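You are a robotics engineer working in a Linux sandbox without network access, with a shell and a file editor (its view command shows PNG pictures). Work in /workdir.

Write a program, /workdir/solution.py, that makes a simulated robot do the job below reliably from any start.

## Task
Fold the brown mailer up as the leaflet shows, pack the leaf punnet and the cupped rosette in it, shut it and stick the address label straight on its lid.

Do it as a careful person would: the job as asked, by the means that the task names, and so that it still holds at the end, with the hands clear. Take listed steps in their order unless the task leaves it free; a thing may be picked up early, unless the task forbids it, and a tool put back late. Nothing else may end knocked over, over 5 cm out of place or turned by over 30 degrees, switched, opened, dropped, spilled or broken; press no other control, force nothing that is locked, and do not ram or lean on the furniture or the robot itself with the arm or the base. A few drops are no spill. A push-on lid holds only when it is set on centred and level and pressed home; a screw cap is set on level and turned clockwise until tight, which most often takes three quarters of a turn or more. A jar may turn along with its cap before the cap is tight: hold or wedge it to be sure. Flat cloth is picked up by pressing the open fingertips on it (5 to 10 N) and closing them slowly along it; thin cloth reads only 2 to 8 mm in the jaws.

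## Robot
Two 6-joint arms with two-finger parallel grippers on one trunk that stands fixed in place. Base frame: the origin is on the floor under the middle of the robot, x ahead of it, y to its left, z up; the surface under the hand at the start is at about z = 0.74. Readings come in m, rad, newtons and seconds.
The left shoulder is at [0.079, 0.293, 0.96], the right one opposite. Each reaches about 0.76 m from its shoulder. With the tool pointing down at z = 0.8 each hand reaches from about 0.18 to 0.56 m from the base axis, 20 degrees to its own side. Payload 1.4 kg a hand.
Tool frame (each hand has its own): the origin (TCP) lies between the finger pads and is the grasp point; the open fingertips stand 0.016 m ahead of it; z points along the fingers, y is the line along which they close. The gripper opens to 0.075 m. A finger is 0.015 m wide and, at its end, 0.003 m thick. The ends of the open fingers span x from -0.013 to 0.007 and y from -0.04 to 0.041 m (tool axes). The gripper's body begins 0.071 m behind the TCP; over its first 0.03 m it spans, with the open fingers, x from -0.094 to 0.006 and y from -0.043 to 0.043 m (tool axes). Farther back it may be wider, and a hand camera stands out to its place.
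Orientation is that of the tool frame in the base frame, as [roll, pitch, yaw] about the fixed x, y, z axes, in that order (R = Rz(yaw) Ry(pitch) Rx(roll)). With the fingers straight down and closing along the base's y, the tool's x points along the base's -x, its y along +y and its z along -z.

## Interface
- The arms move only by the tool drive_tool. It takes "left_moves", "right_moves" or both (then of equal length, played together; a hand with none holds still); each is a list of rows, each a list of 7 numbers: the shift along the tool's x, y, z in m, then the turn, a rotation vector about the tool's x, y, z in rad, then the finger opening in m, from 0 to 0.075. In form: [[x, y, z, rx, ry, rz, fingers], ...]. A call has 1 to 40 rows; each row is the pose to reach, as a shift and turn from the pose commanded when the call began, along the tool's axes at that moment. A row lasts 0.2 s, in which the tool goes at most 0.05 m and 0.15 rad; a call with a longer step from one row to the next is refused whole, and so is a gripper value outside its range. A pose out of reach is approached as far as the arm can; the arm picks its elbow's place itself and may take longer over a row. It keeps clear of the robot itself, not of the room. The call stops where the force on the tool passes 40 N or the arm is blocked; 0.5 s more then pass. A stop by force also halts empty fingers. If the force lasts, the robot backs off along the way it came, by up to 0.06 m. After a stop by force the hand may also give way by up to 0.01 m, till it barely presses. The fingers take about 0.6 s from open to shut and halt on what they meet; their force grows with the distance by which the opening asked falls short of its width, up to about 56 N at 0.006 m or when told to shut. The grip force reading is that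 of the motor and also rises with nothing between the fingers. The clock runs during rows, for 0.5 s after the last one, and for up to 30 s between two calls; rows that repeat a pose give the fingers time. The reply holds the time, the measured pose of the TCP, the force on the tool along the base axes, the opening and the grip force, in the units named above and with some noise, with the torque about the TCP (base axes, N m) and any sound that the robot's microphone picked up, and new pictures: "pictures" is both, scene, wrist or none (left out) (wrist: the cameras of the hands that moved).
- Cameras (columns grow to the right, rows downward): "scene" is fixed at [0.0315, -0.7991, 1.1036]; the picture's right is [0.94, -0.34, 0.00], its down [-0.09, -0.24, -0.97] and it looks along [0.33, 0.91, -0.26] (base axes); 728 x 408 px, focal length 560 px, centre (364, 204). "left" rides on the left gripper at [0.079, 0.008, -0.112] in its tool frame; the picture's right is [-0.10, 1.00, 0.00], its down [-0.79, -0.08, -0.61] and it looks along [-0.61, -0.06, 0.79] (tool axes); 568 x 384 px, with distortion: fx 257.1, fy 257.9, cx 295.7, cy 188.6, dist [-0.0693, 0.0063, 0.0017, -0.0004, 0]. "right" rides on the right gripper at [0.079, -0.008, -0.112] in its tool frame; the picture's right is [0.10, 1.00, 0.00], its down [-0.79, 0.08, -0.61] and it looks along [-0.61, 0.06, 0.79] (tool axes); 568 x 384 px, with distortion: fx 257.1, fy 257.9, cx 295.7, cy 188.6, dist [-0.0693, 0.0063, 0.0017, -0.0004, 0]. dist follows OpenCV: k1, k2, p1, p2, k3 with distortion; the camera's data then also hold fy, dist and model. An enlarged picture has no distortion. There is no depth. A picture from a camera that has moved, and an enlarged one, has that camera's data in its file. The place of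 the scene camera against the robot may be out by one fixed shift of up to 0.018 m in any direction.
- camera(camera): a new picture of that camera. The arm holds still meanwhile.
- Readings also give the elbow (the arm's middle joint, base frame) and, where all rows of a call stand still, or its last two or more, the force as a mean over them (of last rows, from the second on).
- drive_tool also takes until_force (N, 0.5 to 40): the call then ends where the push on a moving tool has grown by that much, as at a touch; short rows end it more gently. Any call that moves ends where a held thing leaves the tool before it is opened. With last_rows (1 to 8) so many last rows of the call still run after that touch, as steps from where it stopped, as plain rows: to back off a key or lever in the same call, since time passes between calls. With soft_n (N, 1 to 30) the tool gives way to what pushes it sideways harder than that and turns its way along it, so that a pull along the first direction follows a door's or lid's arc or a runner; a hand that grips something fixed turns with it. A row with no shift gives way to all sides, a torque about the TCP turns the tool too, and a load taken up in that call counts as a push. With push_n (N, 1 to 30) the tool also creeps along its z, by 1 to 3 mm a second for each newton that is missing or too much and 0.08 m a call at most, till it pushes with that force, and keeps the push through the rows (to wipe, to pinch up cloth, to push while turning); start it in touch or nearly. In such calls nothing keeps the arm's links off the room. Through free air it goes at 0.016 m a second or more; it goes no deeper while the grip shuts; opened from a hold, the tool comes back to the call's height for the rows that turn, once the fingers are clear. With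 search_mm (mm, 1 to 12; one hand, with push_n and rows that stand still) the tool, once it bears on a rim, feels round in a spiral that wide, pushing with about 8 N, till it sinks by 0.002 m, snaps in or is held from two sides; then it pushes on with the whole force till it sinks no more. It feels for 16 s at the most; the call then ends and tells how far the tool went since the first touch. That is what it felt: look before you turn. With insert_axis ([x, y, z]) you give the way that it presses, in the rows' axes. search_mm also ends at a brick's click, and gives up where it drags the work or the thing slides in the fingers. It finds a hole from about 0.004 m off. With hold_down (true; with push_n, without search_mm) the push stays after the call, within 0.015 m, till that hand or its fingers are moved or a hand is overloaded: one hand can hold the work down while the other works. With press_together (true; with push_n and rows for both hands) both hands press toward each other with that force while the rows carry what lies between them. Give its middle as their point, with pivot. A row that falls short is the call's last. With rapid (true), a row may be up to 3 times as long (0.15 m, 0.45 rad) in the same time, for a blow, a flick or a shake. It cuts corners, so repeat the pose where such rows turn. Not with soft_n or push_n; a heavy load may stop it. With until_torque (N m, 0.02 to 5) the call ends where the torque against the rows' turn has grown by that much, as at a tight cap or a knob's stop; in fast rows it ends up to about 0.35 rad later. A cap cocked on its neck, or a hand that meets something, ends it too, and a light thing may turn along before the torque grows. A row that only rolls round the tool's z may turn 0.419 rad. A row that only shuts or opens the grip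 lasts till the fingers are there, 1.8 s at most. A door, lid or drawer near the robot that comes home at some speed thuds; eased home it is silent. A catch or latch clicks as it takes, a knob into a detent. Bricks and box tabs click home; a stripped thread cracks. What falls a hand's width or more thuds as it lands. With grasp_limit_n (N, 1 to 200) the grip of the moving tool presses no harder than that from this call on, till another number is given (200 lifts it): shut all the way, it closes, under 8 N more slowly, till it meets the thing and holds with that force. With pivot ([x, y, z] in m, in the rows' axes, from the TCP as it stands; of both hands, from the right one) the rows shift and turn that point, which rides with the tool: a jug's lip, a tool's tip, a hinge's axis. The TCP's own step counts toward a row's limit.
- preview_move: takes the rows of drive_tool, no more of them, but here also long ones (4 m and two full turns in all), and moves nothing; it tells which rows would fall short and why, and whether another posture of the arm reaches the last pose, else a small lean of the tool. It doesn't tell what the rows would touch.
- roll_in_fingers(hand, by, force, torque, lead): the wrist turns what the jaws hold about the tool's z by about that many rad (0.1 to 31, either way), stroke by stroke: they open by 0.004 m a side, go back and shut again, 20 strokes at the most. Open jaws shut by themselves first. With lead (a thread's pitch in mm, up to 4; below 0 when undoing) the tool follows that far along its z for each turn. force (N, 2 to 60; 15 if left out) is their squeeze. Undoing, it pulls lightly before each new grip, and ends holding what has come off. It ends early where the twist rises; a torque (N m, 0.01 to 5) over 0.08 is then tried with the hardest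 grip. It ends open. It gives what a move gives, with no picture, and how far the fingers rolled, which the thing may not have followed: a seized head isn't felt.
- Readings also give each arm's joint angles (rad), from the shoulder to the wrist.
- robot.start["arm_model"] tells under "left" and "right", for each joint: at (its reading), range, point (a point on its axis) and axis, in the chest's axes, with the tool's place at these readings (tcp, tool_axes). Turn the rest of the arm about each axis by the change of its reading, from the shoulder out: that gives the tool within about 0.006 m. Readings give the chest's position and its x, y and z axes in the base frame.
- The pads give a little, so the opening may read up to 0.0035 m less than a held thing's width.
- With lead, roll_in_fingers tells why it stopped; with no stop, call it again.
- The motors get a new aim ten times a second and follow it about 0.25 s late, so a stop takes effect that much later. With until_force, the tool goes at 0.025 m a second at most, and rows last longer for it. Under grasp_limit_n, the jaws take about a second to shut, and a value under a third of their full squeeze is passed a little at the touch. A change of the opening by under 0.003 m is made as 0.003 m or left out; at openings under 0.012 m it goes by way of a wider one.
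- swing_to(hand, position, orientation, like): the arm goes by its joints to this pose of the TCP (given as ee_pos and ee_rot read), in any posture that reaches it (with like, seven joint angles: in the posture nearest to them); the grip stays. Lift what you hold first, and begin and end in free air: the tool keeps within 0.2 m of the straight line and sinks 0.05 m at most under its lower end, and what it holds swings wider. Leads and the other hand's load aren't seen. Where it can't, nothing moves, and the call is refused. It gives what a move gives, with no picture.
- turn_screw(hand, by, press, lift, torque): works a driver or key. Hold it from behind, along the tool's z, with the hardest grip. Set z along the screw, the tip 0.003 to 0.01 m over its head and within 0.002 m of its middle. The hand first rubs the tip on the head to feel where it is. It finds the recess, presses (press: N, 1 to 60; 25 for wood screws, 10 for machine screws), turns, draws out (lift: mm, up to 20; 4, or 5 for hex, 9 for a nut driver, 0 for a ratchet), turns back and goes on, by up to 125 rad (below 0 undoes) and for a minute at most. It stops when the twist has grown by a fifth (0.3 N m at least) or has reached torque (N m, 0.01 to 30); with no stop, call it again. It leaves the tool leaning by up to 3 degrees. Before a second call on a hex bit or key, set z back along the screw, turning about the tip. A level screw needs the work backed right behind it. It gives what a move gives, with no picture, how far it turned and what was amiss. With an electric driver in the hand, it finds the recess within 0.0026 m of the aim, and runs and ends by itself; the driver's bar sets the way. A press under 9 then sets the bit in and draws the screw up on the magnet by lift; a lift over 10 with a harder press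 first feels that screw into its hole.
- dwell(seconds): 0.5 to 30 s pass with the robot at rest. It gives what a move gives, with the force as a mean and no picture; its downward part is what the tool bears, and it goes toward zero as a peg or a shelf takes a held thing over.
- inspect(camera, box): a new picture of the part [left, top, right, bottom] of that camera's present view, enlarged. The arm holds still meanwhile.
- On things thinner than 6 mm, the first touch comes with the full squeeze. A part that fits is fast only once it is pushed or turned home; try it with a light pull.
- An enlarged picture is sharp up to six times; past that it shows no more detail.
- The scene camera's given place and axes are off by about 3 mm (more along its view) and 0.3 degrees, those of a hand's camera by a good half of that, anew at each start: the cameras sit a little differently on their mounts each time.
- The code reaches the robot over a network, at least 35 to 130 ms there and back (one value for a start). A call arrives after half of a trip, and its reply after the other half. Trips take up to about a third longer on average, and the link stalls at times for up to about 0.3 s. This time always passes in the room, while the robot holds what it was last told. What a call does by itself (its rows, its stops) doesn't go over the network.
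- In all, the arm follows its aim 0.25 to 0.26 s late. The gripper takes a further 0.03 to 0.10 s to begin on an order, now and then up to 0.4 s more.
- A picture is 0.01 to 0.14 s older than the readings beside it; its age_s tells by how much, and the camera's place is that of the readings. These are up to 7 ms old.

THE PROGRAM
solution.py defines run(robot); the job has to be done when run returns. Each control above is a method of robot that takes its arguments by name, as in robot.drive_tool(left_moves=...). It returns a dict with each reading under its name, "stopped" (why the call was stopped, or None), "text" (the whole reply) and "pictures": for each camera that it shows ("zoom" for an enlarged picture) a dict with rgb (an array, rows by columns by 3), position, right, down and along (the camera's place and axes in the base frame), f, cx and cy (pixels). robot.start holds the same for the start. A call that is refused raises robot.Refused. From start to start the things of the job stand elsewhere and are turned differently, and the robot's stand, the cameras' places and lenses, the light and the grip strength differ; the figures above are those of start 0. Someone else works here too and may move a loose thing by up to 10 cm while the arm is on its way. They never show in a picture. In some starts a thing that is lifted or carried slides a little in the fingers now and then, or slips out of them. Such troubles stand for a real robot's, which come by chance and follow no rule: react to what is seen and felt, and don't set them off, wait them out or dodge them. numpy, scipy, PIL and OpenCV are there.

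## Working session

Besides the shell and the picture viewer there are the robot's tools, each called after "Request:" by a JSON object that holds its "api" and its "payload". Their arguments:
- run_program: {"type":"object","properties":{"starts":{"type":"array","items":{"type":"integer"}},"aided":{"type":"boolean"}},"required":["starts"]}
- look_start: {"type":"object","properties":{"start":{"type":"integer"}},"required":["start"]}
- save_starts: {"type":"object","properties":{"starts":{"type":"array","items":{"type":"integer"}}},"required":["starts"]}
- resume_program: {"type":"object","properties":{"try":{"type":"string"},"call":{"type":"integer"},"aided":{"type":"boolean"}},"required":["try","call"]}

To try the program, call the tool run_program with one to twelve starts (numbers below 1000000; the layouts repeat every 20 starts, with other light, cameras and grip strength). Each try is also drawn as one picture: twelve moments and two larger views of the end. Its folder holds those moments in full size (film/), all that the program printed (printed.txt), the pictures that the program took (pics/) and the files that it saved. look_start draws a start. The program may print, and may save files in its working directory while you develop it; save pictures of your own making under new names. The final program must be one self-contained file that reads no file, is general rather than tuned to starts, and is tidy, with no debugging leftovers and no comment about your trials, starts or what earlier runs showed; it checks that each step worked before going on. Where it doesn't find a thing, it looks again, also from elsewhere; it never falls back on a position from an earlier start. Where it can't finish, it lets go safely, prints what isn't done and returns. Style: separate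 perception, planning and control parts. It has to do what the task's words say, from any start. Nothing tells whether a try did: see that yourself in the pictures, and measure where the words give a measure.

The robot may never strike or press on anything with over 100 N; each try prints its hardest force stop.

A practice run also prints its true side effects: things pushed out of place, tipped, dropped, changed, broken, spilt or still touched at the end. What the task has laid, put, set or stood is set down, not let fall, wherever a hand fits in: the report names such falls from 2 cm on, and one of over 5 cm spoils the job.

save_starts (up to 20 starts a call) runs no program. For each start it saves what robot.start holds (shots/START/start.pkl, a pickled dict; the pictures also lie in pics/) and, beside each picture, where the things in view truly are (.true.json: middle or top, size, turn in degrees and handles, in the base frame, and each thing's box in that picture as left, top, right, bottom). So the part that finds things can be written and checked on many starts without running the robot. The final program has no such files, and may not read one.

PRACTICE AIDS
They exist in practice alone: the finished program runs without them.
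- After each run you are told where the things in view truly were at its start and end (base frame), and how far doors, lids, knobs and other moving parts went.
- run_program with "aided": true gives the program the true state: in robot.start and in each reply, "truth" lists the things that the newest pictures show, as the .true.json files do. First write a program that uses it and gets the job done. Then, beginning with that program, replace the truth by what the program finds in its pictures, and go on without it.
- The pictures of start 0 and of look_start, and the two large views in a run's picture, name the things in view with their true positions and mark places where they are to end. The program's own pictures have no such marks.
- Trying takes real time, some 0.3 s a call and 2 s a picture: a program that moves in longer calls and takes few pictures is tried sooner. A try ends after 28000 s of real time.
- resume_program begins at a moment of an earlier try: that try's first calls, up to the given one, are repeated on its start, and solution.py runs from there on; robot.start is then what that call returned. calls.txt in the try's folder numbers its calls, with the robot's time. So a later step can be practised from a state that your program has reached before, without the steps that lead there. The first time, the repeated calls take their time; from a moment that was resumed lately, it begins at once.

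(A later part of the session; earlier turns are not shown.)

View /workdir/dev/a.png

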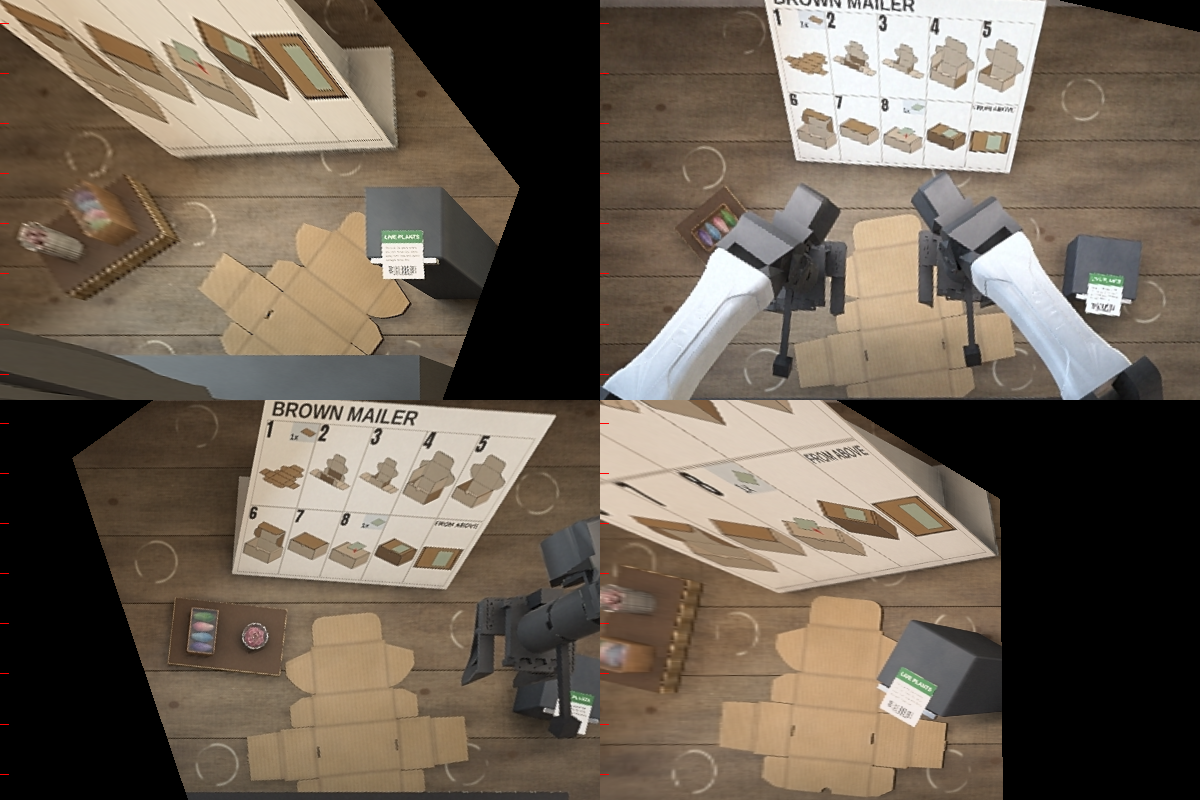

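View /workdir/dev/b.png

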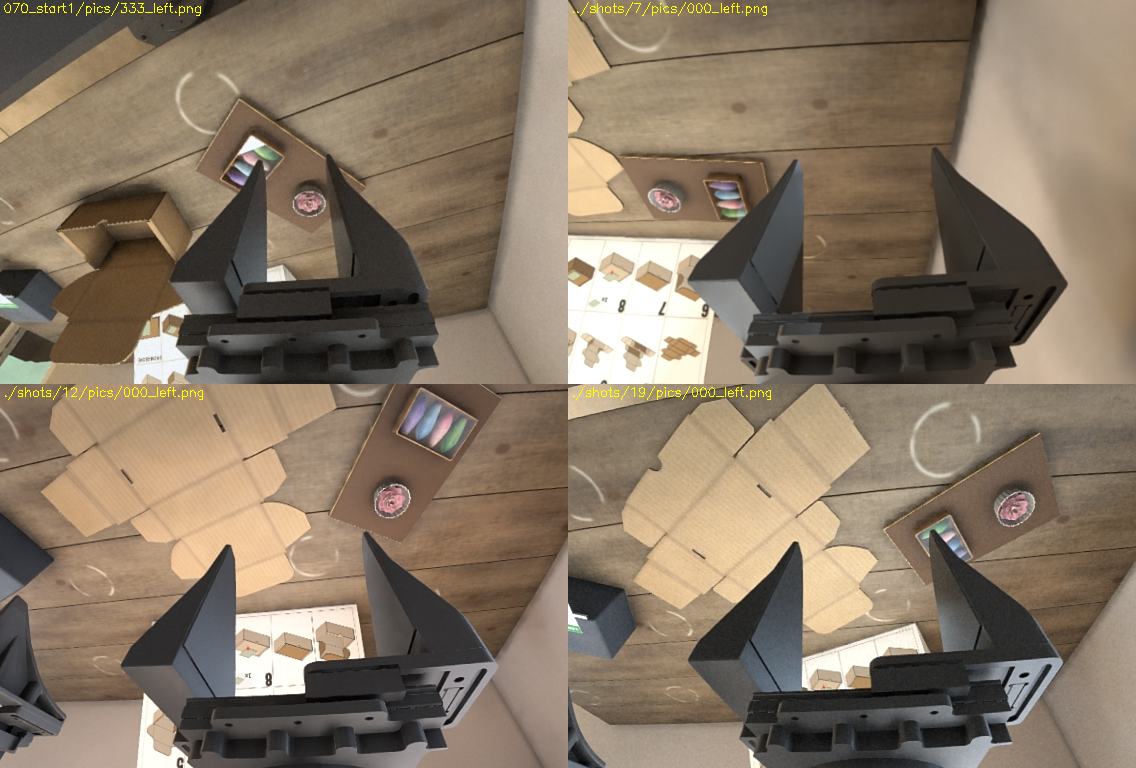

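```bash
cd /workdir; wc -l src/*.py dev/common2.py dev/spy.py; cat src/a_geom.py src/b_body.py src/b_box.py
```

```text
  180 src/a_geom.py
   96 src/b_body.py
   83 src/b_box.py
   81 src/c_cam.py
  169 src/d_flat.py
   59 src/e_plan.py
  154 src/e_stroke.py
  220 src/f_ctl.py
  100 src/g_folds.py
   25 src/h_goods.py
  127 src/i_lid.py
   36 src/j_label.py
   74 dev/common2.py
   59 dev/spy.py
 1463 total
import copy
import re
from functools import partial

import cv2
import numpy as np
from scipy.optimize import least_squares
from scipy.spatial.transform import Rotation

# ======================================================================
# Geometry and arm kinematics
# ======================================================================

X, Y, Z = np.eye(3)
MM = 0.001
DEG = np.pi / 180
HANDS = ("left", "right")


class Trouble(Exception):
    """A step cannot be done, or did not work."""


def unit(v):
    v = np.asarray(v, float)
    return v / np.linalg.norm(v)


def rot_about(k, angle):
    """Rotations about the k-th axis; like most functions here, for one angle or for an array of them."""
    i, j = (k + 1) % 3, (k + 2) % 3
    R = np.zeros(np.shape(angle) + (3, 3))
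    R[..., k, k] = 1
    R[..., i, i] = R[..., j, j] = np.cos(angle)
    R[..., j, i] = np.sin(angle)
    R[..., i, j] = -R[..., j, i]
    return R


rot_x, rot_y, rot_z = (partial(rot_about, k) for k in range(3))


def from_rotvec(v):
    return cv2.Rodrigues(np.array(v, float))[0]


def to_rotvec(R):
    return Rotation.from_matrix(R).as_rotvec()


def pose(R, p):
    T = np.zeros(np.broadcast_shapes(np.shape(R)[:-2], np.shape(p)[:-1]) + (4, 4))
    T[..., :3, :3], T[..., :3, 3], T[..., 3, 3] = R, p, 1
    return T


def shift(p):
    return pose(np.eye(3), p)


def twist(x):
    """The pose made of the shift x[:3] and the rotation vector x[3:6]."""
    return pose(from_rotvec(x[3:6]), x[:3])


def untwist(T):
    return np.r_[T[:3, 3], to_rotvec(T[:3, :3])]


def inv(T):
    return pose(T[:3, :3].T, -T[:3, :3].T @ T[:3, 3])


def apply(T, points):
    points = np.asarray(points, float)
    offset = T[..., None, :3, 3] if points.ndim > 1 else T[..., :3, 3]
    return points @ T[..., :3, :3].swapaxes(-1, -2) + offset


def axes(z, x_hint):
    """The orientation with the given z axis whose x axis is nearest to the hint."""
    z = unit(z)
    x = unit(x_hint - z * np.dot(x_hint, z))
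    return np.column_stack([x, np.cross(z, x), z])


def heading(a):
    return np.array([np.cos(a), np.sin(a), 0.0])


def yaw_of(T):
    return np.arctan2(T[1, 0], T[0, 0])


def wrap(a):
    return (a + np.pi) % (2 * np.pi) - np.pi


DOWN = np.diag([-1.0, 1.0, -1.0])
SHOULDER = {"left": np.array([0.06, 0.3, 0.96]), "right": np.array([0.06, -0.3, 0.96])}
SHOULDER_OFFSET, UPPER_ARM, WRIST_LINK = 0.02, 0.264, 0.074
FOREARM, FOREARM_BEND = np.hypot(0.245, 0.06), np.arctan2(0.06, 0.245)
WRIST_TO_TCP = np.array([0.044, 0.0, 0.1663])
JOINT_LOW = np.array([-2.58, -1.535, FOREARM_BEND + 0.2, -1.535, 0.035, -2.059])
JOINT_HIGH = np.array([2.58, 2.059, 3.054, 1.535, 3.106, 2.059])
TIP = np.array([-0.001, 0.0, 0.016])


def chain(hand, q):
    """Points on the six joint axes, the axes, and the pose of the TCP."""
    q1, q2, q3, q4, q5, q6 = np.moveaxis(q, -1, 0)
    turret = rot_z(q1)
    shoulder = SHOULDER[hand] + turret[..., 0] * SHOULDER_OFFSET
    elbow = shoulder + (turret @ rot_y(q2))[..., 2] * UPPER_ARM
    wrist = elbow + (turret @ rot_y(q2 + q3 - FOREARM_BEND))[..., 2] * FOREARM
    pitched = turret @ rot_y(q2 + q3 + q4 - np.pi)
    centre = wrist - pitched[..., 2] * WRIST_LINK
    yawed = pitched @ rot_x(np.pi / 2 - q5)
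    R = yawed @ rot_z(-q6) @ DOWN
    points = np.stack([np.broadcast_to(SHOULDER[hand], centre.shape), shoulder, elbow, wrist, centre, centre], -2)
    directions = np.stack([turret[..., 2], *[turret[..., 1]] * 3, -pitched[..., 0], -yawed[..., 2]], -2)
    return points, directions, pose(R, centre + R @ WRIST_TO_TCP)


def forward(hand, q):
    return chain(hand, q)[2]


def jacobian(hand, q, point=TIP):
    points, directions, T = chain(hand, q)
    return np.vstack([np.cross(directions, apply(T, point) - points).T, directions.T])


def inverse(hand, T):
    """Joint angles for a pose of the TCP. Where the arm is too short, it is stretched toward the pose."""
    R = T[..., :3, :3]
    x, y, z = np.moveaxis(T[..., :3, 3] - R @ WRIST_TO_TCP - SHOULDER[hand], -1, 0)
    turret = np.arctan2(y, x)
    local = rot_z(-turret) @ R
    yaw = -np.arcsin(np.clip(local[..., 1, 2], -1, 1))
    pitch = np.arctan2(-local[..., 0, 2], -local[..., 2, 2])
    out, up = np.hypot(x, y) - SHOULDER_OFFSET + WRIST_LINK * np.sin(pitch), z + WRIST_LINK * np.cos(pitch)
    bend = np.arccos(np.clip((out * out + up * up - UPPER_ARM ** 2 - FOREARM ** 2) / (2 * UPPER_ARM * FOREARM), -1, 1))
    q2 = np.arctan2(out, up) - np.arctan2(FOREARM * np.sin(bend), UPPER_ARM + FOREARM * np.cos(bend))
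    q3 = bend + FOREARM_BEND
    rest = rot_x(yaw) @ rot_y(-pitch) @ local @ DOWN
    roll = -np.arctan2(rest[..., 1, 0], rest[..., 0, 0])
    return np.stack([turret, q2, q3, pitch + np.pi - q2 - q3, yaw + np.pi / 2, roll], -1)


def joint_margin(q):
    return np.minimum(q - JOINT_LOW, JOINT_HIGH - q).min(-1)


def gravity_torque(hand, q):
    """A rough figure for the torque that the arm's own weight puts on each joint."""
    p, directions, T = chain(hand, q)
    masses = ((1.5, (p[1] + p[2]) / 2, 2), (1.0, (p[2] + p[3]) / 2, 3), (0.8, p[4], 4),
              (0.75, p[4] + 0.07 * T[:3, 2], 6))
    torque = np.zeros(6)
    for mass, centre, count in masses:
        arm = centre - p[:count]
        torque[:count] += 9.81 * mass * (directions[:count, 1] * arm[:, 0] - directions[:count, 0] * arm[:, 1])
    return torque


def read_pose(reply, hand):
    return pose(Rotation.from_euler("xyz", reply[hand + "_ee_rot"]).as_matrix(), reply[hand + "_ee_pos"])


def tip_pose(R, p, point=TIP):
    """The pose of the TCP that puts a point of the tool at p."""
    return pose(R, np.asarray(p, float) - R @ point)


def blend(A, B, t, point=TIP):
    """A pose between A and B, such that the given point of the tool goes straight."""
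    R = A[:3, :3] @ from_rotvec(t * to_rotvec(A[:3, :3].T @ B[:3, :3]))
    return tip_pose(R, (1 - t) * apply(A, point) + t * apply(B, point), point)



# ======================================================================
# The robot's shape, as balls
# ======================================================================

def ball_row(a, b, count):
    """Evenly spaced balls (x, y, z, radius) from a to b, given in mm."""
    return np.linspace(a, b, count) * MM


FINGER_BALLS = np.vstack([
    ball_row((-1, 1.5, 12, 4.5), (-3, 5, -17, 7.5), 5), ball_row((-5, 7, -28, 9.5), (-8, 12, -58, 13), 3),
    ball_row((-10, 2, 4, 4.5), (-33, 5, -21, 6), 5), ball_row((-19, 5, -18, 8), (-30, 11, -56, 13), 3),
    ball_row((-40, 6, -32, 8), (-58, 9, -50, 10), 3), ball_row((-52, 12, -60, 12), (-88, 11, -61, 10), 3)])
PALM_BALLS = np.vstack([
    *(ball_row((-82, y, -80, 14), (-6, y, -80, 14), 5) for y in (-30, 0, 30)),
    ball_row((-44, 0, -105, 33), (-44, 0, -166, 35), 3), ball_row((-82, 0, -98, 16), (-82, 0, -98, 16), 1)])
CAMERA_BALLS = {hand: np.vstack([ball_row((0, 0, -118, 9), (62, 6 * side, -120, 8), 5),
                                 ball_row((82, 8 * side, -120, 17), (82, 8 * side, -120, 17), 1)])
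                for hand, side in (("left", 1), ("right", -1))}
WRIST_BALLS = np.vstack([ball_row((72, 0, 0, 40), (62, 0, 35, 40), 2), ball_row((0, 0, 74, 46), (30, 0, 60, 40), 2)])
FOREARM_BALLS = ball_row((-60, 0, 0, 42), (-60, 0, 245, 38), 6)
UPPER_ARM_BALLS = ball_row((0, 0, 0, 50), (0, 0, 264, 50), 5)


def hand_balls(hand, opening):
    """The gripper in its tool frame."""
    finger = FINGER_BALLS + [0, opening / 2, 0, 0]
    return np.vstack([finger, finger * [1, -1, 1, 1], PALM_BALLS, CAMERA_BALLS[hand]])


def moved_balls(T, balls):
    centres = apply(T, balls[:, :3])
    return np.concatenate([centres, np.broadcast_to(balls[:, 3:], centres.shape[:-1] + (1,))], -1)


def arm_balls(hand, q, opening):
    """Gripper, wrist, forearm and upper arm in the base frame."""
    points, directions, T = chain(hand, q)
    back, side = -directions[..., 4, :], directions[..., 3, :]
    wrist = pose(np.stack([back, side, np.cross(back, side)], -1), points[..., 4, :])
    forearm = pose(rot_z(q[..., 0]) @ rot_y(q[..., 1] + q[..., 2]), points[..., 2, :])
    upper_arm = pose(rot_z(q[..., 0]) @ rot_y(q[..., 1]), points[..., 1, :])
    return np.concatenate([moved_balls(T, hand_balls(hand, opening)), moved_balls(wrist, WRIST_BALLS),
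                           moved_balls(forearm, FOREARM_BALLS), moved_balls(upper_arm, UPPER_ARM_BALLS)], -2)


def gap_between(a, b):
    """The least distance between the balls `a` (or each of several such sets) and the balls `b`."""
    squares = (a[..., :3] ** 2).sum(-1, keepdims=True) + (b[:, :3] ** 2).sum(1) - 2 * a[..., :3] @ b[:, :3].T
    return (np.sqrt(np.maximum(squares, 0)) - a[..., 3:] - b[:, 3]).min((-1, -2))


class Slab:
    """A convex outline in the plane z = 0 of some frame, with a thickness."""

    def __init__(self, outline, thickness):
        corners = cv2.convexHull(np.array(outline, np.float32)[:, :2].copy())[:, 0].astype(float)
        sides = np.roll(corners, -1, 0) - corners
        normals = sides[:, ::-1] * [1, -1] / np.linalg.norm(sides, axis=1, keepdims=True)
        self.corners, self.thickness = corners, thickness
        self.planes = np.vstack([(0, 0, 1, 0), np.c_[normals, np.zeros(len(sides)), -(normals * corners).sum(1)]])


def cuboid(length, width, height):
    return Slab(np.array([(1, 1), (-1, 1), (-1, -1), (1, -1)]) * [length / 2, width / 2], height)


class Blocks:
    """Obstacles by name, each a pose and a slab."""

    def __init__(self, slabs):
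        self.names = list(slabs)
        self.planes = [(slab.planes @ inv(T)).astype(np.float32) for T, slab in slabs.values()]
        self.half = [np.float32(slab.thickness / 2) for _, slab in slabs.values()]

    def distances(self, balls):
        """The distance of each ball (columns) from each obstacle (rows)."""
        centres, radii = np.c_[balls[:, :3], np.ones(len(balls))].T.astype(np.float32), balls[:, 3].astype(np.float32)
        rows = []
        for planes, half in zip(self.planes, self.half):
            heights = planes @ centres
            beside, above = heights[1:].max(0), np.abs(heights[0]) - half
            outside = np.sqrt(np.maximum(beside, 0) ** 2 + np.maximum(above, 0) ** 2)
            rows.append(outside + np.minimum(np.maximum(beside, above), 0) - radii)
        return np.array(rows)

    def gaps(self, balls):
        """The least distance of each obstacle from a set of balls, or from each of several sets."""
        return self.distances(balls.reshape(-1, 4)).reshape(-1, *balls.shape[:-1]).min(-1)


PLINTH = (shift([0.0, 0.0, 0.82]), cuboid(0.344, 1.1, 0.09))
TABLE_TOP, CARD = 0.74, 0.003



# ======================================================================
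# The mailer: panels on creases. Its frame has u to the right, v toward the lid and w up.
# ======================================================================

BACKING = 0.03


class Panel:
    """A panel of the blank: its outline when flat, and the crease on which it folds up (given in mm)."""

    def __init__(self, parent, crease, outward, outline):
        self.parent = parent
        self.outward = np.array([*outward, 0.0])
        self.axis = np.cross(self.outward, Z)
        self.crease = self.outward * crease * MM
        self.outline = np.c_[np.array(outline) * MM, np.zeros(len(outline))]
        self.slab, self.thick_slab = Slab(self.outline, CARD), Slab(self.outline, CARD + BACKING)

    def fold(self, angle):
        R = from_rotvec(self.axis * angle)
        return pose(R, self.crease - R @ self.crease)


def mirrored(half):
    return [*half, *((-u, v) for u, v in half[::-1])]


PANELS = {
    "base": Panel(None, 0, (0, 1), mirrored([(83.3, -49), (83.3, 49)])),
    "front": Panel("base", 49, (0, -1), mirrored([(80, -49), (80, -112.9), (11.5, -112.9), (8, -104)])),
    "back": Panel("base", 49, (0, 1), mirrored([(80, 49), (80, 112.9), (72.3, 112.9), (72.3, 111.6)])),
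    "lid": Panel("back", 111.6, (0, 1), mirrored([(72.2, 111.6), (72.2, 206.4)])),
    "tuck": Panel("lid", 206.4, (0, 1), mirrored([(67.6, 206.4), (67.6, 245), (66.2, 251), (61.4, 258.6),
                                                  (54, 263.7), (48, 265)]))}
SIDE = {"left": -1, "right": 1}
for side_name, side_sign in SIDE.items():
    for part, holder, place, corners in (
            ("outer", "base", 83.3, [(83.3, -50.6), (147.6, -50.6), (147.6, 50.6), (83.3, 50.6)]),
            ("top", side_name + " outer", 146.3, [(146.3, -46.5), (153.1, -46.5), (153.1, 46.5), (146.3, 46.5)]),
            ("inner", side_name + " top", 153.1, [(153.1, -46.5), (214.6, -43.7), (214.6, 43.7), (153.1, 46.5)]),
            ("front ear", "front", 80, [(80, -53.3), (80, -110.2), (100.3, -109.3), (125.1, -94.6), (125.1, -56.9),
                                        (121.3, -53.3)]),
            ("back ear", "back", 80, [(80, 53.3), (121.3, 53.3), (125.1, 56.9), (125.1, 94.6), (100.3, 109.3),
                                      (80, 110.2)]),
            ("wing", "lid", 72.2, [(72.2, 116.4), (81, 117.1), (90.6, 120.7), (106, 131.8), (126.3, 155.8),
                                   (126.3, 182.1), (72.2, 201.4)])):
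        PANELS[f"{side_name} {part}"] = Panel(holder, place, (side_sign, 0), [(side_sign * u, v) for u, v in corners])


def family(name):
    """A panel and all that hang on it."""
    return [name, *(member for child, panel in PANELS.items() if panel.parent == name for member in family(child))]


class Mailer:
    """Where the mailer is, and how far each crease is folded."""

    def __init__(self, T, angles=None):
        self.pose = T
        self.angles = {name: 0.0 for name in PANELS} | (angles or {})

    def folded(self, **degrees):
        return Mailer(self.pose, self.angles | {name: angle * DEG for name, angle in degrees.items()})

    def placed(self, T):
        return Mailer(T, self.angles)

    def toward(self, other, t):
        angles = {name: a + t * (other.angles[name] - a) for name, a in self.angles.items()}
        return Mailer(blend(self.pose, other.pose, t, np.zeros(3)), angles)

    def poses(self):
        """For each panel, what takes its points from the flat blank to the base frame."""
        poses = {None: self.pose}
        for name, panel in PANELS.items():
            poses[name] = poses[panel.parent] @ panel.fold(self.angles[name])
        return poses

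    def boxes(self):
        poses = self.poses()
        return {name: (poses[name], panel.slab) for name, panel in PANELS.items()}
```

```bash
cd /workdir; cat src/c_cam.py src/d_flat.py
```

```text
# ======================================================================
# Perception: cameras
# ======================================================================

class Picture:
    """A picture with its lens and the pose of its camera in the base frame."""

    def __init__(self, data):
        self.rgb = np.asarray(data["rgb"])
        self.height, self.width = self.rgb.shape[:2]
        self.focal = np.array([data["f"], data.get("fy", data["f"])], float)
        self.centre = np.array([data["cx"], data["cy"]], float) - PIXEL_ORIGIN
        self.dist = None if data.get("dist") is None else np.asarray(data["dist"], float)
        U, _, V = np.linalg.svd(np.array([data["right"], data["down"], data["along"]], float).T)
        self.pose = pose(U @ V, data["position"])
        self.hand = None
        self.free = np.ones((self.height, self.width), np.float32)

    def pixels(self, points):
        """Where points given in the camera's frame appear."""
        depth = np.maximum(points[..., 2], 1e-3)
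        x, y = points[..., 0] / depth, points[..., 1] / depth
        if self.dist is not None:
            k1, k2, p1, p2, k3 = self.dist
            r2 = np.minimum(x * x + y * y, 4.0)
            gain = 1 + r2 * (k1 + r2 * (k2 + r2 * k3))
            x, y = (x * gain + 2 * p1 * x * y + p2 * (r2 + 2 * x * x),
                    y * gain + p1 * (r2 + 2 * y * y) + 2 * p2 * x * y)
        return self.centre + self.focal * np.stack([x, y], -1)

    def project(self, points):
        return self.pixels(apply(inv(self.pose), points))

    def rays(self, pixels):
        """Directions of sight in the base frame."""
        seen = (np.asarray(pixels, float) - self.centre) / self.focal
        x, y = seen[..., 0], seen[..., 1]
        if self.dist is not None:
            k1, k2, p1, p2, k3 = self.dist
            for _ in range(8):
                r2 = x * x + y * y
                gain = 1 + r2 * (k1 + r2 * (k2 + r2 * k3))
                x, y = ((seen[..., 0] - 2 * p1 * x * y - p2 * (r2 + 2 * x * x)) / gain,
                        (seen[..., 1] - p1 * (r2 + 2 * y * y) - 2 * p2 * x * y) / gain)
        return np.stack([x, y, np.ones_like(x)], -1) @ self.pose[:3, :3].T

    def on_level(self, pixels, z):
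        rays = self.rays(pixels)
        return self.pose[:3, 3] + rays * ((z - self.pose[2, 3]) / rays[..., 2:3])

    def sees(self, points):
        """Which points, given in the camera's frame, fall on a free part of the picture."""
        ahead = (points[..., 2] > 0.02) & (np.hypot(points[..., 0], points[..., 1]) < 1.7 * points[..., 2])
        return ahead & (sample(self.free, self.pixels(points), 0.0) > 0.99)

    def brightness(self, blur):
        return np.log(cv2.GaussianBlur(self.rgb.astype(np.float32).sum(2), (0, 0), blur) + 30)

    def level_view(self, image, z, corner, size, cell):
        """An image of this camera redrawn on a level plane (rows along x), and where it is valid."""
        i, j = np.meshgrid(np.arange(size[0]), np.arange(size[1]), indexing="ij")
        points = apply(inv(self.pose), np.stack([corner[0] + i * cell, corner[1] + j * cell, np.full(i.shape, z)], -1))
        return sample(image, self.pixels(points)), self.sees(points)


PIXEL_ORIGIN = 0.0


def sample(image, pixels, outside=None):
    """Values of an image at fractional pixels."""
    shape = pixels.shape[:-1]
    flat = np.clip(pixels.reshape(-1, 2), -1e4, 1e4).astype(np.float32)
    count = len(flat)
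    if count == 0:
        return np.zeros(shape + image.shape[2:], image.dtype)
    flat = np.resize(flat, (-(-count // 512), 512, 2))
    border = cv2.BORDER_REPLICATE if outside is None else cv2.BORDER_CONSTANT
    values = cv2.remap(image, flat, None, cv2.INTER_LINEAR, borderMode=border, borderValue=outside or 0)
    return values.reshape((-1,) + image.shape[2:])[:count].reshape(shape + image.shape[2:])


# ======================================================================
# Perception: the flat blank, and the calibration of the arms against it
# ======================================================================

BLANK_HALF = MM * np.array([
    (0, 265), (48, 265), (54, 263.7), (61.4, 258.6), (66.2, 251), (67.6, 245), (67.6, 208), (72.7, 208),
    (72.7, 201.4), (126.3, 182.1), (126.3, 155.8), (117.6, 144.1), (106, 131.8), (98.7, 125.7), (90.6, 120.7),
    (81, 117.1), (72.5, 116.4), (72.3, 112.9), (79.8, 112.9), (80.5, 110.2), (100.3, 109.3), (125.1, 94.6),
    (125.1, 56.9), (121.3, 53.3), (125, 50.6), (147.6, 50.6), (147.6, 46.5), (214.6, 43.7), (214.6, 10),
    (217, 5), (217, 0), (217, -5), (214.6, -10), (214.6, -43.7), (147.6, -46.5), (147.6, -50.6), (125, -50.6),
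    (121.3, -53.3), (125.1, -56.9), (125.1, -94.6), (100.3, -109.3), (80.5, -110.2), (79.8, -112.9),
    (11.5, -112.9), (8, -104), (0, -101)])
SLOT = MM * np.array([(74, 11.3), (74, -11.3), (79.3, -11.3), (79.3, 11.3), (74, 11.3)])


def outline_samples(step=0.003):
    """Points along the upper edges of the flat blank, and their outward normals."""
    points, normals = [], []
    for line in (BLANK_HALF, SLOT):
        for a, b in zip(line[:-1], line[1:]):
            length = np.linalg.norm(b - a)
            if length > 0.007:
                along = (b - a) / length
                for s in np.linspace(0.002, length - 0.002, max(2, int(length / step))):
                    for side in (1, -1):
                        points.append(np.r_[(a + s * along) * [side, 1], CARD / 2])
                        normals.append([-side * along[1], along[0], 0])
    return np.array(points), np.array(normals)


OUTLINE, OUTLINE_NORMALS = outline_samples()


def search_blank(picture, table, count=4):
    """Likely poses of the flat blank, best first, by matching its outline all over the table."""
    cell, corner, size = 0.004, (-0.1, -0.6), (240, 300)
    view, valid = picture.level_view(picture.brightness(1.0), table + CARD, corner, size, cell)
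    valid = cv2.erode(valid.astype(np.uint8), np.ones((3, 3), np.uint8))
    slope = np.stack([cv2.Sobel(view, cv2.CV_32F, 0, 1), cv2.Sobel(view, cv2.CV_32F, 1, 0)], -1) / 4
    slope *= (valid / np.maximum(np.linalg.norm(slope, axis=2), 0.15))[..., None]
    slope = cv2.GaussianBlur(slope, (0, 0), 1.3)
    reach, found = 72, []
    for yaw in np.arange(0, 360, 3) * DEG:
        R = rot_z(yaw)
        cells = np.round(OUTLINE @ R.T / cell).astype(int) + reach
        template = np.zeros((2 * reach + 1, 2 * reach + 1, 2), np.float32)
        np.add.at(template, (cells[:, 0], cells[:, 1]), -(OUTLINE_NORMALS @ R.T)[:, :2])
        score = cv2.matchTemplate(slope, template, cv2.TM_CCORR)
        i, j = np.unravel_index(score.argmax(), score.shape)
        found.append((score[i, j], yaw, [corner[0] + (i + reach) * cell, corner[1] + (j + reach) * cell]))
    best = []
    for _, yaw, xy in sorted(found, key=lambda f: -f[0]):
        if all(abs(wrap(yaw - other)) > 5 * DEG for other, _ in best):
            best.append((yaw, xy))
    return [pose(rot_z(yaw), [*xy, table + CARD / 2]) for yaw, xy in best[:count]]


class OutlineFit:
    """The pose of the flat blank in a camera's frame, fitted to the edges of its picture."""

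    def __init__(self, picture, start, reaches):
        image = picture.brightness(0.7)
        self.pose = start
        for reach in reaches:
            points = apply(self.pose, OUTLINE)
            at = picture.pixels(points)
            along = picture.pixels(apply(self.pose, OUTLINE + np.cross(OUTLINE_NORMALS, Z) * MM)) - at
            across = np.c_[-along[:, 1], along[:, 0]] / (np.linalg.norm(along, axis=1, keepdims=True) + 1e-9)
            outward = picture.pixels(apply(self.pose, OUTLINE + OUTLINE_NORMALS * MM)) - at
            across *= np.sign((outward * across).sum(1, keepdims=True))
            offset, fall = steepest_fall(image, at, across, reach)
            visible = picture.sees(points)
            usable = visible & (fall > 0.04)
            slopes = np.stack([((picture.pixels(apply(twist(1e-4 * e), points)) - at) * across).sum(1) / 1e-4
                               for e in np.eye(6)], 1)
            step = np.zeros(6)
            for _ in range(5):
                weight = usable / (1 + ((offset - slopes @ step) / (0.2 * reach + 0.1)) ** 2)
                self.information = slopes.T @ (slopes * weight[:, None]) + np.diag([1e4] * 3 + [1e2] * 3)
                step = np.linalg.solve(self.information, slopes.T @ (weight * offset))
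            self.pose = twist(step) @ self.pose
        self.matched = int((usable & (np.abs(offset - slopes @ step) < 1)).sum())
        self.share = self.matched / max(int(visible.sum()), 1)
        self.good = self.matched > 70 and self.share > 0.62


def steepest_fall(image, at, across, reach):
    """Offset and size of the steepest fall in brightness along short lines through the given pixels."""
    steps = np.arange(-reach - 1, reach + 1.01, 0.5)
    profile = sample(image, at[:, None] + steps[None, :, None] * across[:, None])
    fall = profile[:, :-4] - profile[:, 4:]
    k, rows = np.clip(fall.argmax(1), 1, fall.shape[1] - 2), np.arange(len(at))
    a, b, c = fall[rows, k - 1], fall[rows, k], fall[rows, k + 1]
    return steps[k + 2] + 0.5 * np.clip(0.5 * (a - c) / np.minimum(a - 2 * b + c, -1e-6), -1, 1), b


def fit_blank(picture, guess, doubt):
    """Fit the blank near a guessed pose, when the camera's aim may be out by the angle `doubt`."""
    start = inv(picture.pose) @ guess
    if doubt > 0:
        image, best = picture.brightness(2.5), -np.inf
        points = apply(start, OUTLINE[::3])
        beside = apply(start, (OUTLINE + OUTLINE_NORMALS * MM)[::3])
        span = np.arange(-doubt, doubt + 1e-6, 0.8 * DEG)
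        for roll in span[::2]:
            turns = [from_rotvec([a, b, roll]) for a in span for b in span]
            turned = points @ np.transpose(turns, (0, 2, 1))
            at = picture.pixels(turned)
            out = picture.pixels(beside @ np.transpose(turns, (0, 2, 1))) - at
            out *= 4 / (np.linalg.norm(out, axis=-1, keepdims=True) + 1e-9)
            fall = np.clip(sample(image, at - out) - sample(image, at + out), -0.1, 0.2)
            score = (fall * picture.sees(turned)).sum(1)
            if score.max() > best:
                best, turn = score.max(), turns[score.argmax()]
        start = pose(turn, np.zeros(3)) @ start
    return OutlineFit(picture, start, (12, 10, 8, 6, 5, 4, 3, 3, 2, 2))


class Calibration:
    """How a hand truly lies, given its motors' readings."""

    PRIOR = np.r_[np.zeros(6), np.array([0.15, 0.11, 0.05, 0.09, 0.1, 0.06]) * DEG, 0.07 * DEG, 0.04 * DEG,
                  0.7 * DEG, np.zeros(6)]
    SPREAD = np.r_[np.full(6, 3 * DEG), np.full(6, 0.06 * DEG), 0.05 * DEG, 0.05 * DEG, 0.3 * DEG,
                   np.full(3, 1.2 * MM), np.full(3, 0.15 * DEG)]

    def __init__(self, hand, values=None):
        self.hand = hand
        self.values = self.PRIOR.copy() if values is None else values
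        self.mount_error = twist(self.values[15:21])

    @property
    def sag(self):
        return np.r_[self.values[12], self.values[12:15], self.values[14], self.values[14]]

    def error(self, q, sense, weight=None):
        """True minus read joint angles: offsets, play against the last motion, and sag."""
        weight = gravity_torque(self.hand, q) if weight is None else weight
        return self.values[:6] - self.values[6:12] * sense + self.sag * weight

    def tool(self, q, sense, weight=None):
        return forward(self.hand, q + self.error(q, sense, weight))


def calibrate(sightings, blank, table):
    """Fit both arms' calibrations and the pose of the flat blank to (picture, outline fit) pairs."""
    size = len(Calibration.PRIOR)
    floor = np.diag([0.3 * MM] * 3 + [0.06 * DEG] * 3) ** 2
    whiten = [np.linalg.inv(np.linalg.cholesky(np.linalg.inv(fit.information) + floor)) for _, fit in sightings]
    weights = [gravity_torque(p.hand, p.joints) for p, _ in sightings]

    def unpack(x):
        arms = {h: Calibration(h, Calibration.PRIOR + Calibration.SPREAD * x[k * size:(k + 1) * size])
                for k, h in enumerate(HANDS)}
        moved = pose(rot_z(0.1 * x[-1]) @ blank[:3, :3], [*(blank[:2, 3] + 0.05 * x[-4:-2]), table + CARD / 2 + 2 * MM * x[-2]])
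        return arms, moved

    def residuals(x):
        arms, moved = unpack(x)
        out = [x]
        for (p, fit), W, weight in zip(sightings, whiten, weights):
            camera = arms[p.hand].tool(p.joints, p.sense, weight) @ arms[p.hand].mount_error @ p.mount
            r = W @ untwist(inv(camera) @ moved @ inv(fit.pose))
            out.append(r / (1 + r @ r / 40) ** 0.25)
        return np.concatenate(out)

    return unpack(least_squares(residuals, np.zeros(2 * size + 4), max_nfev=15).x)
```

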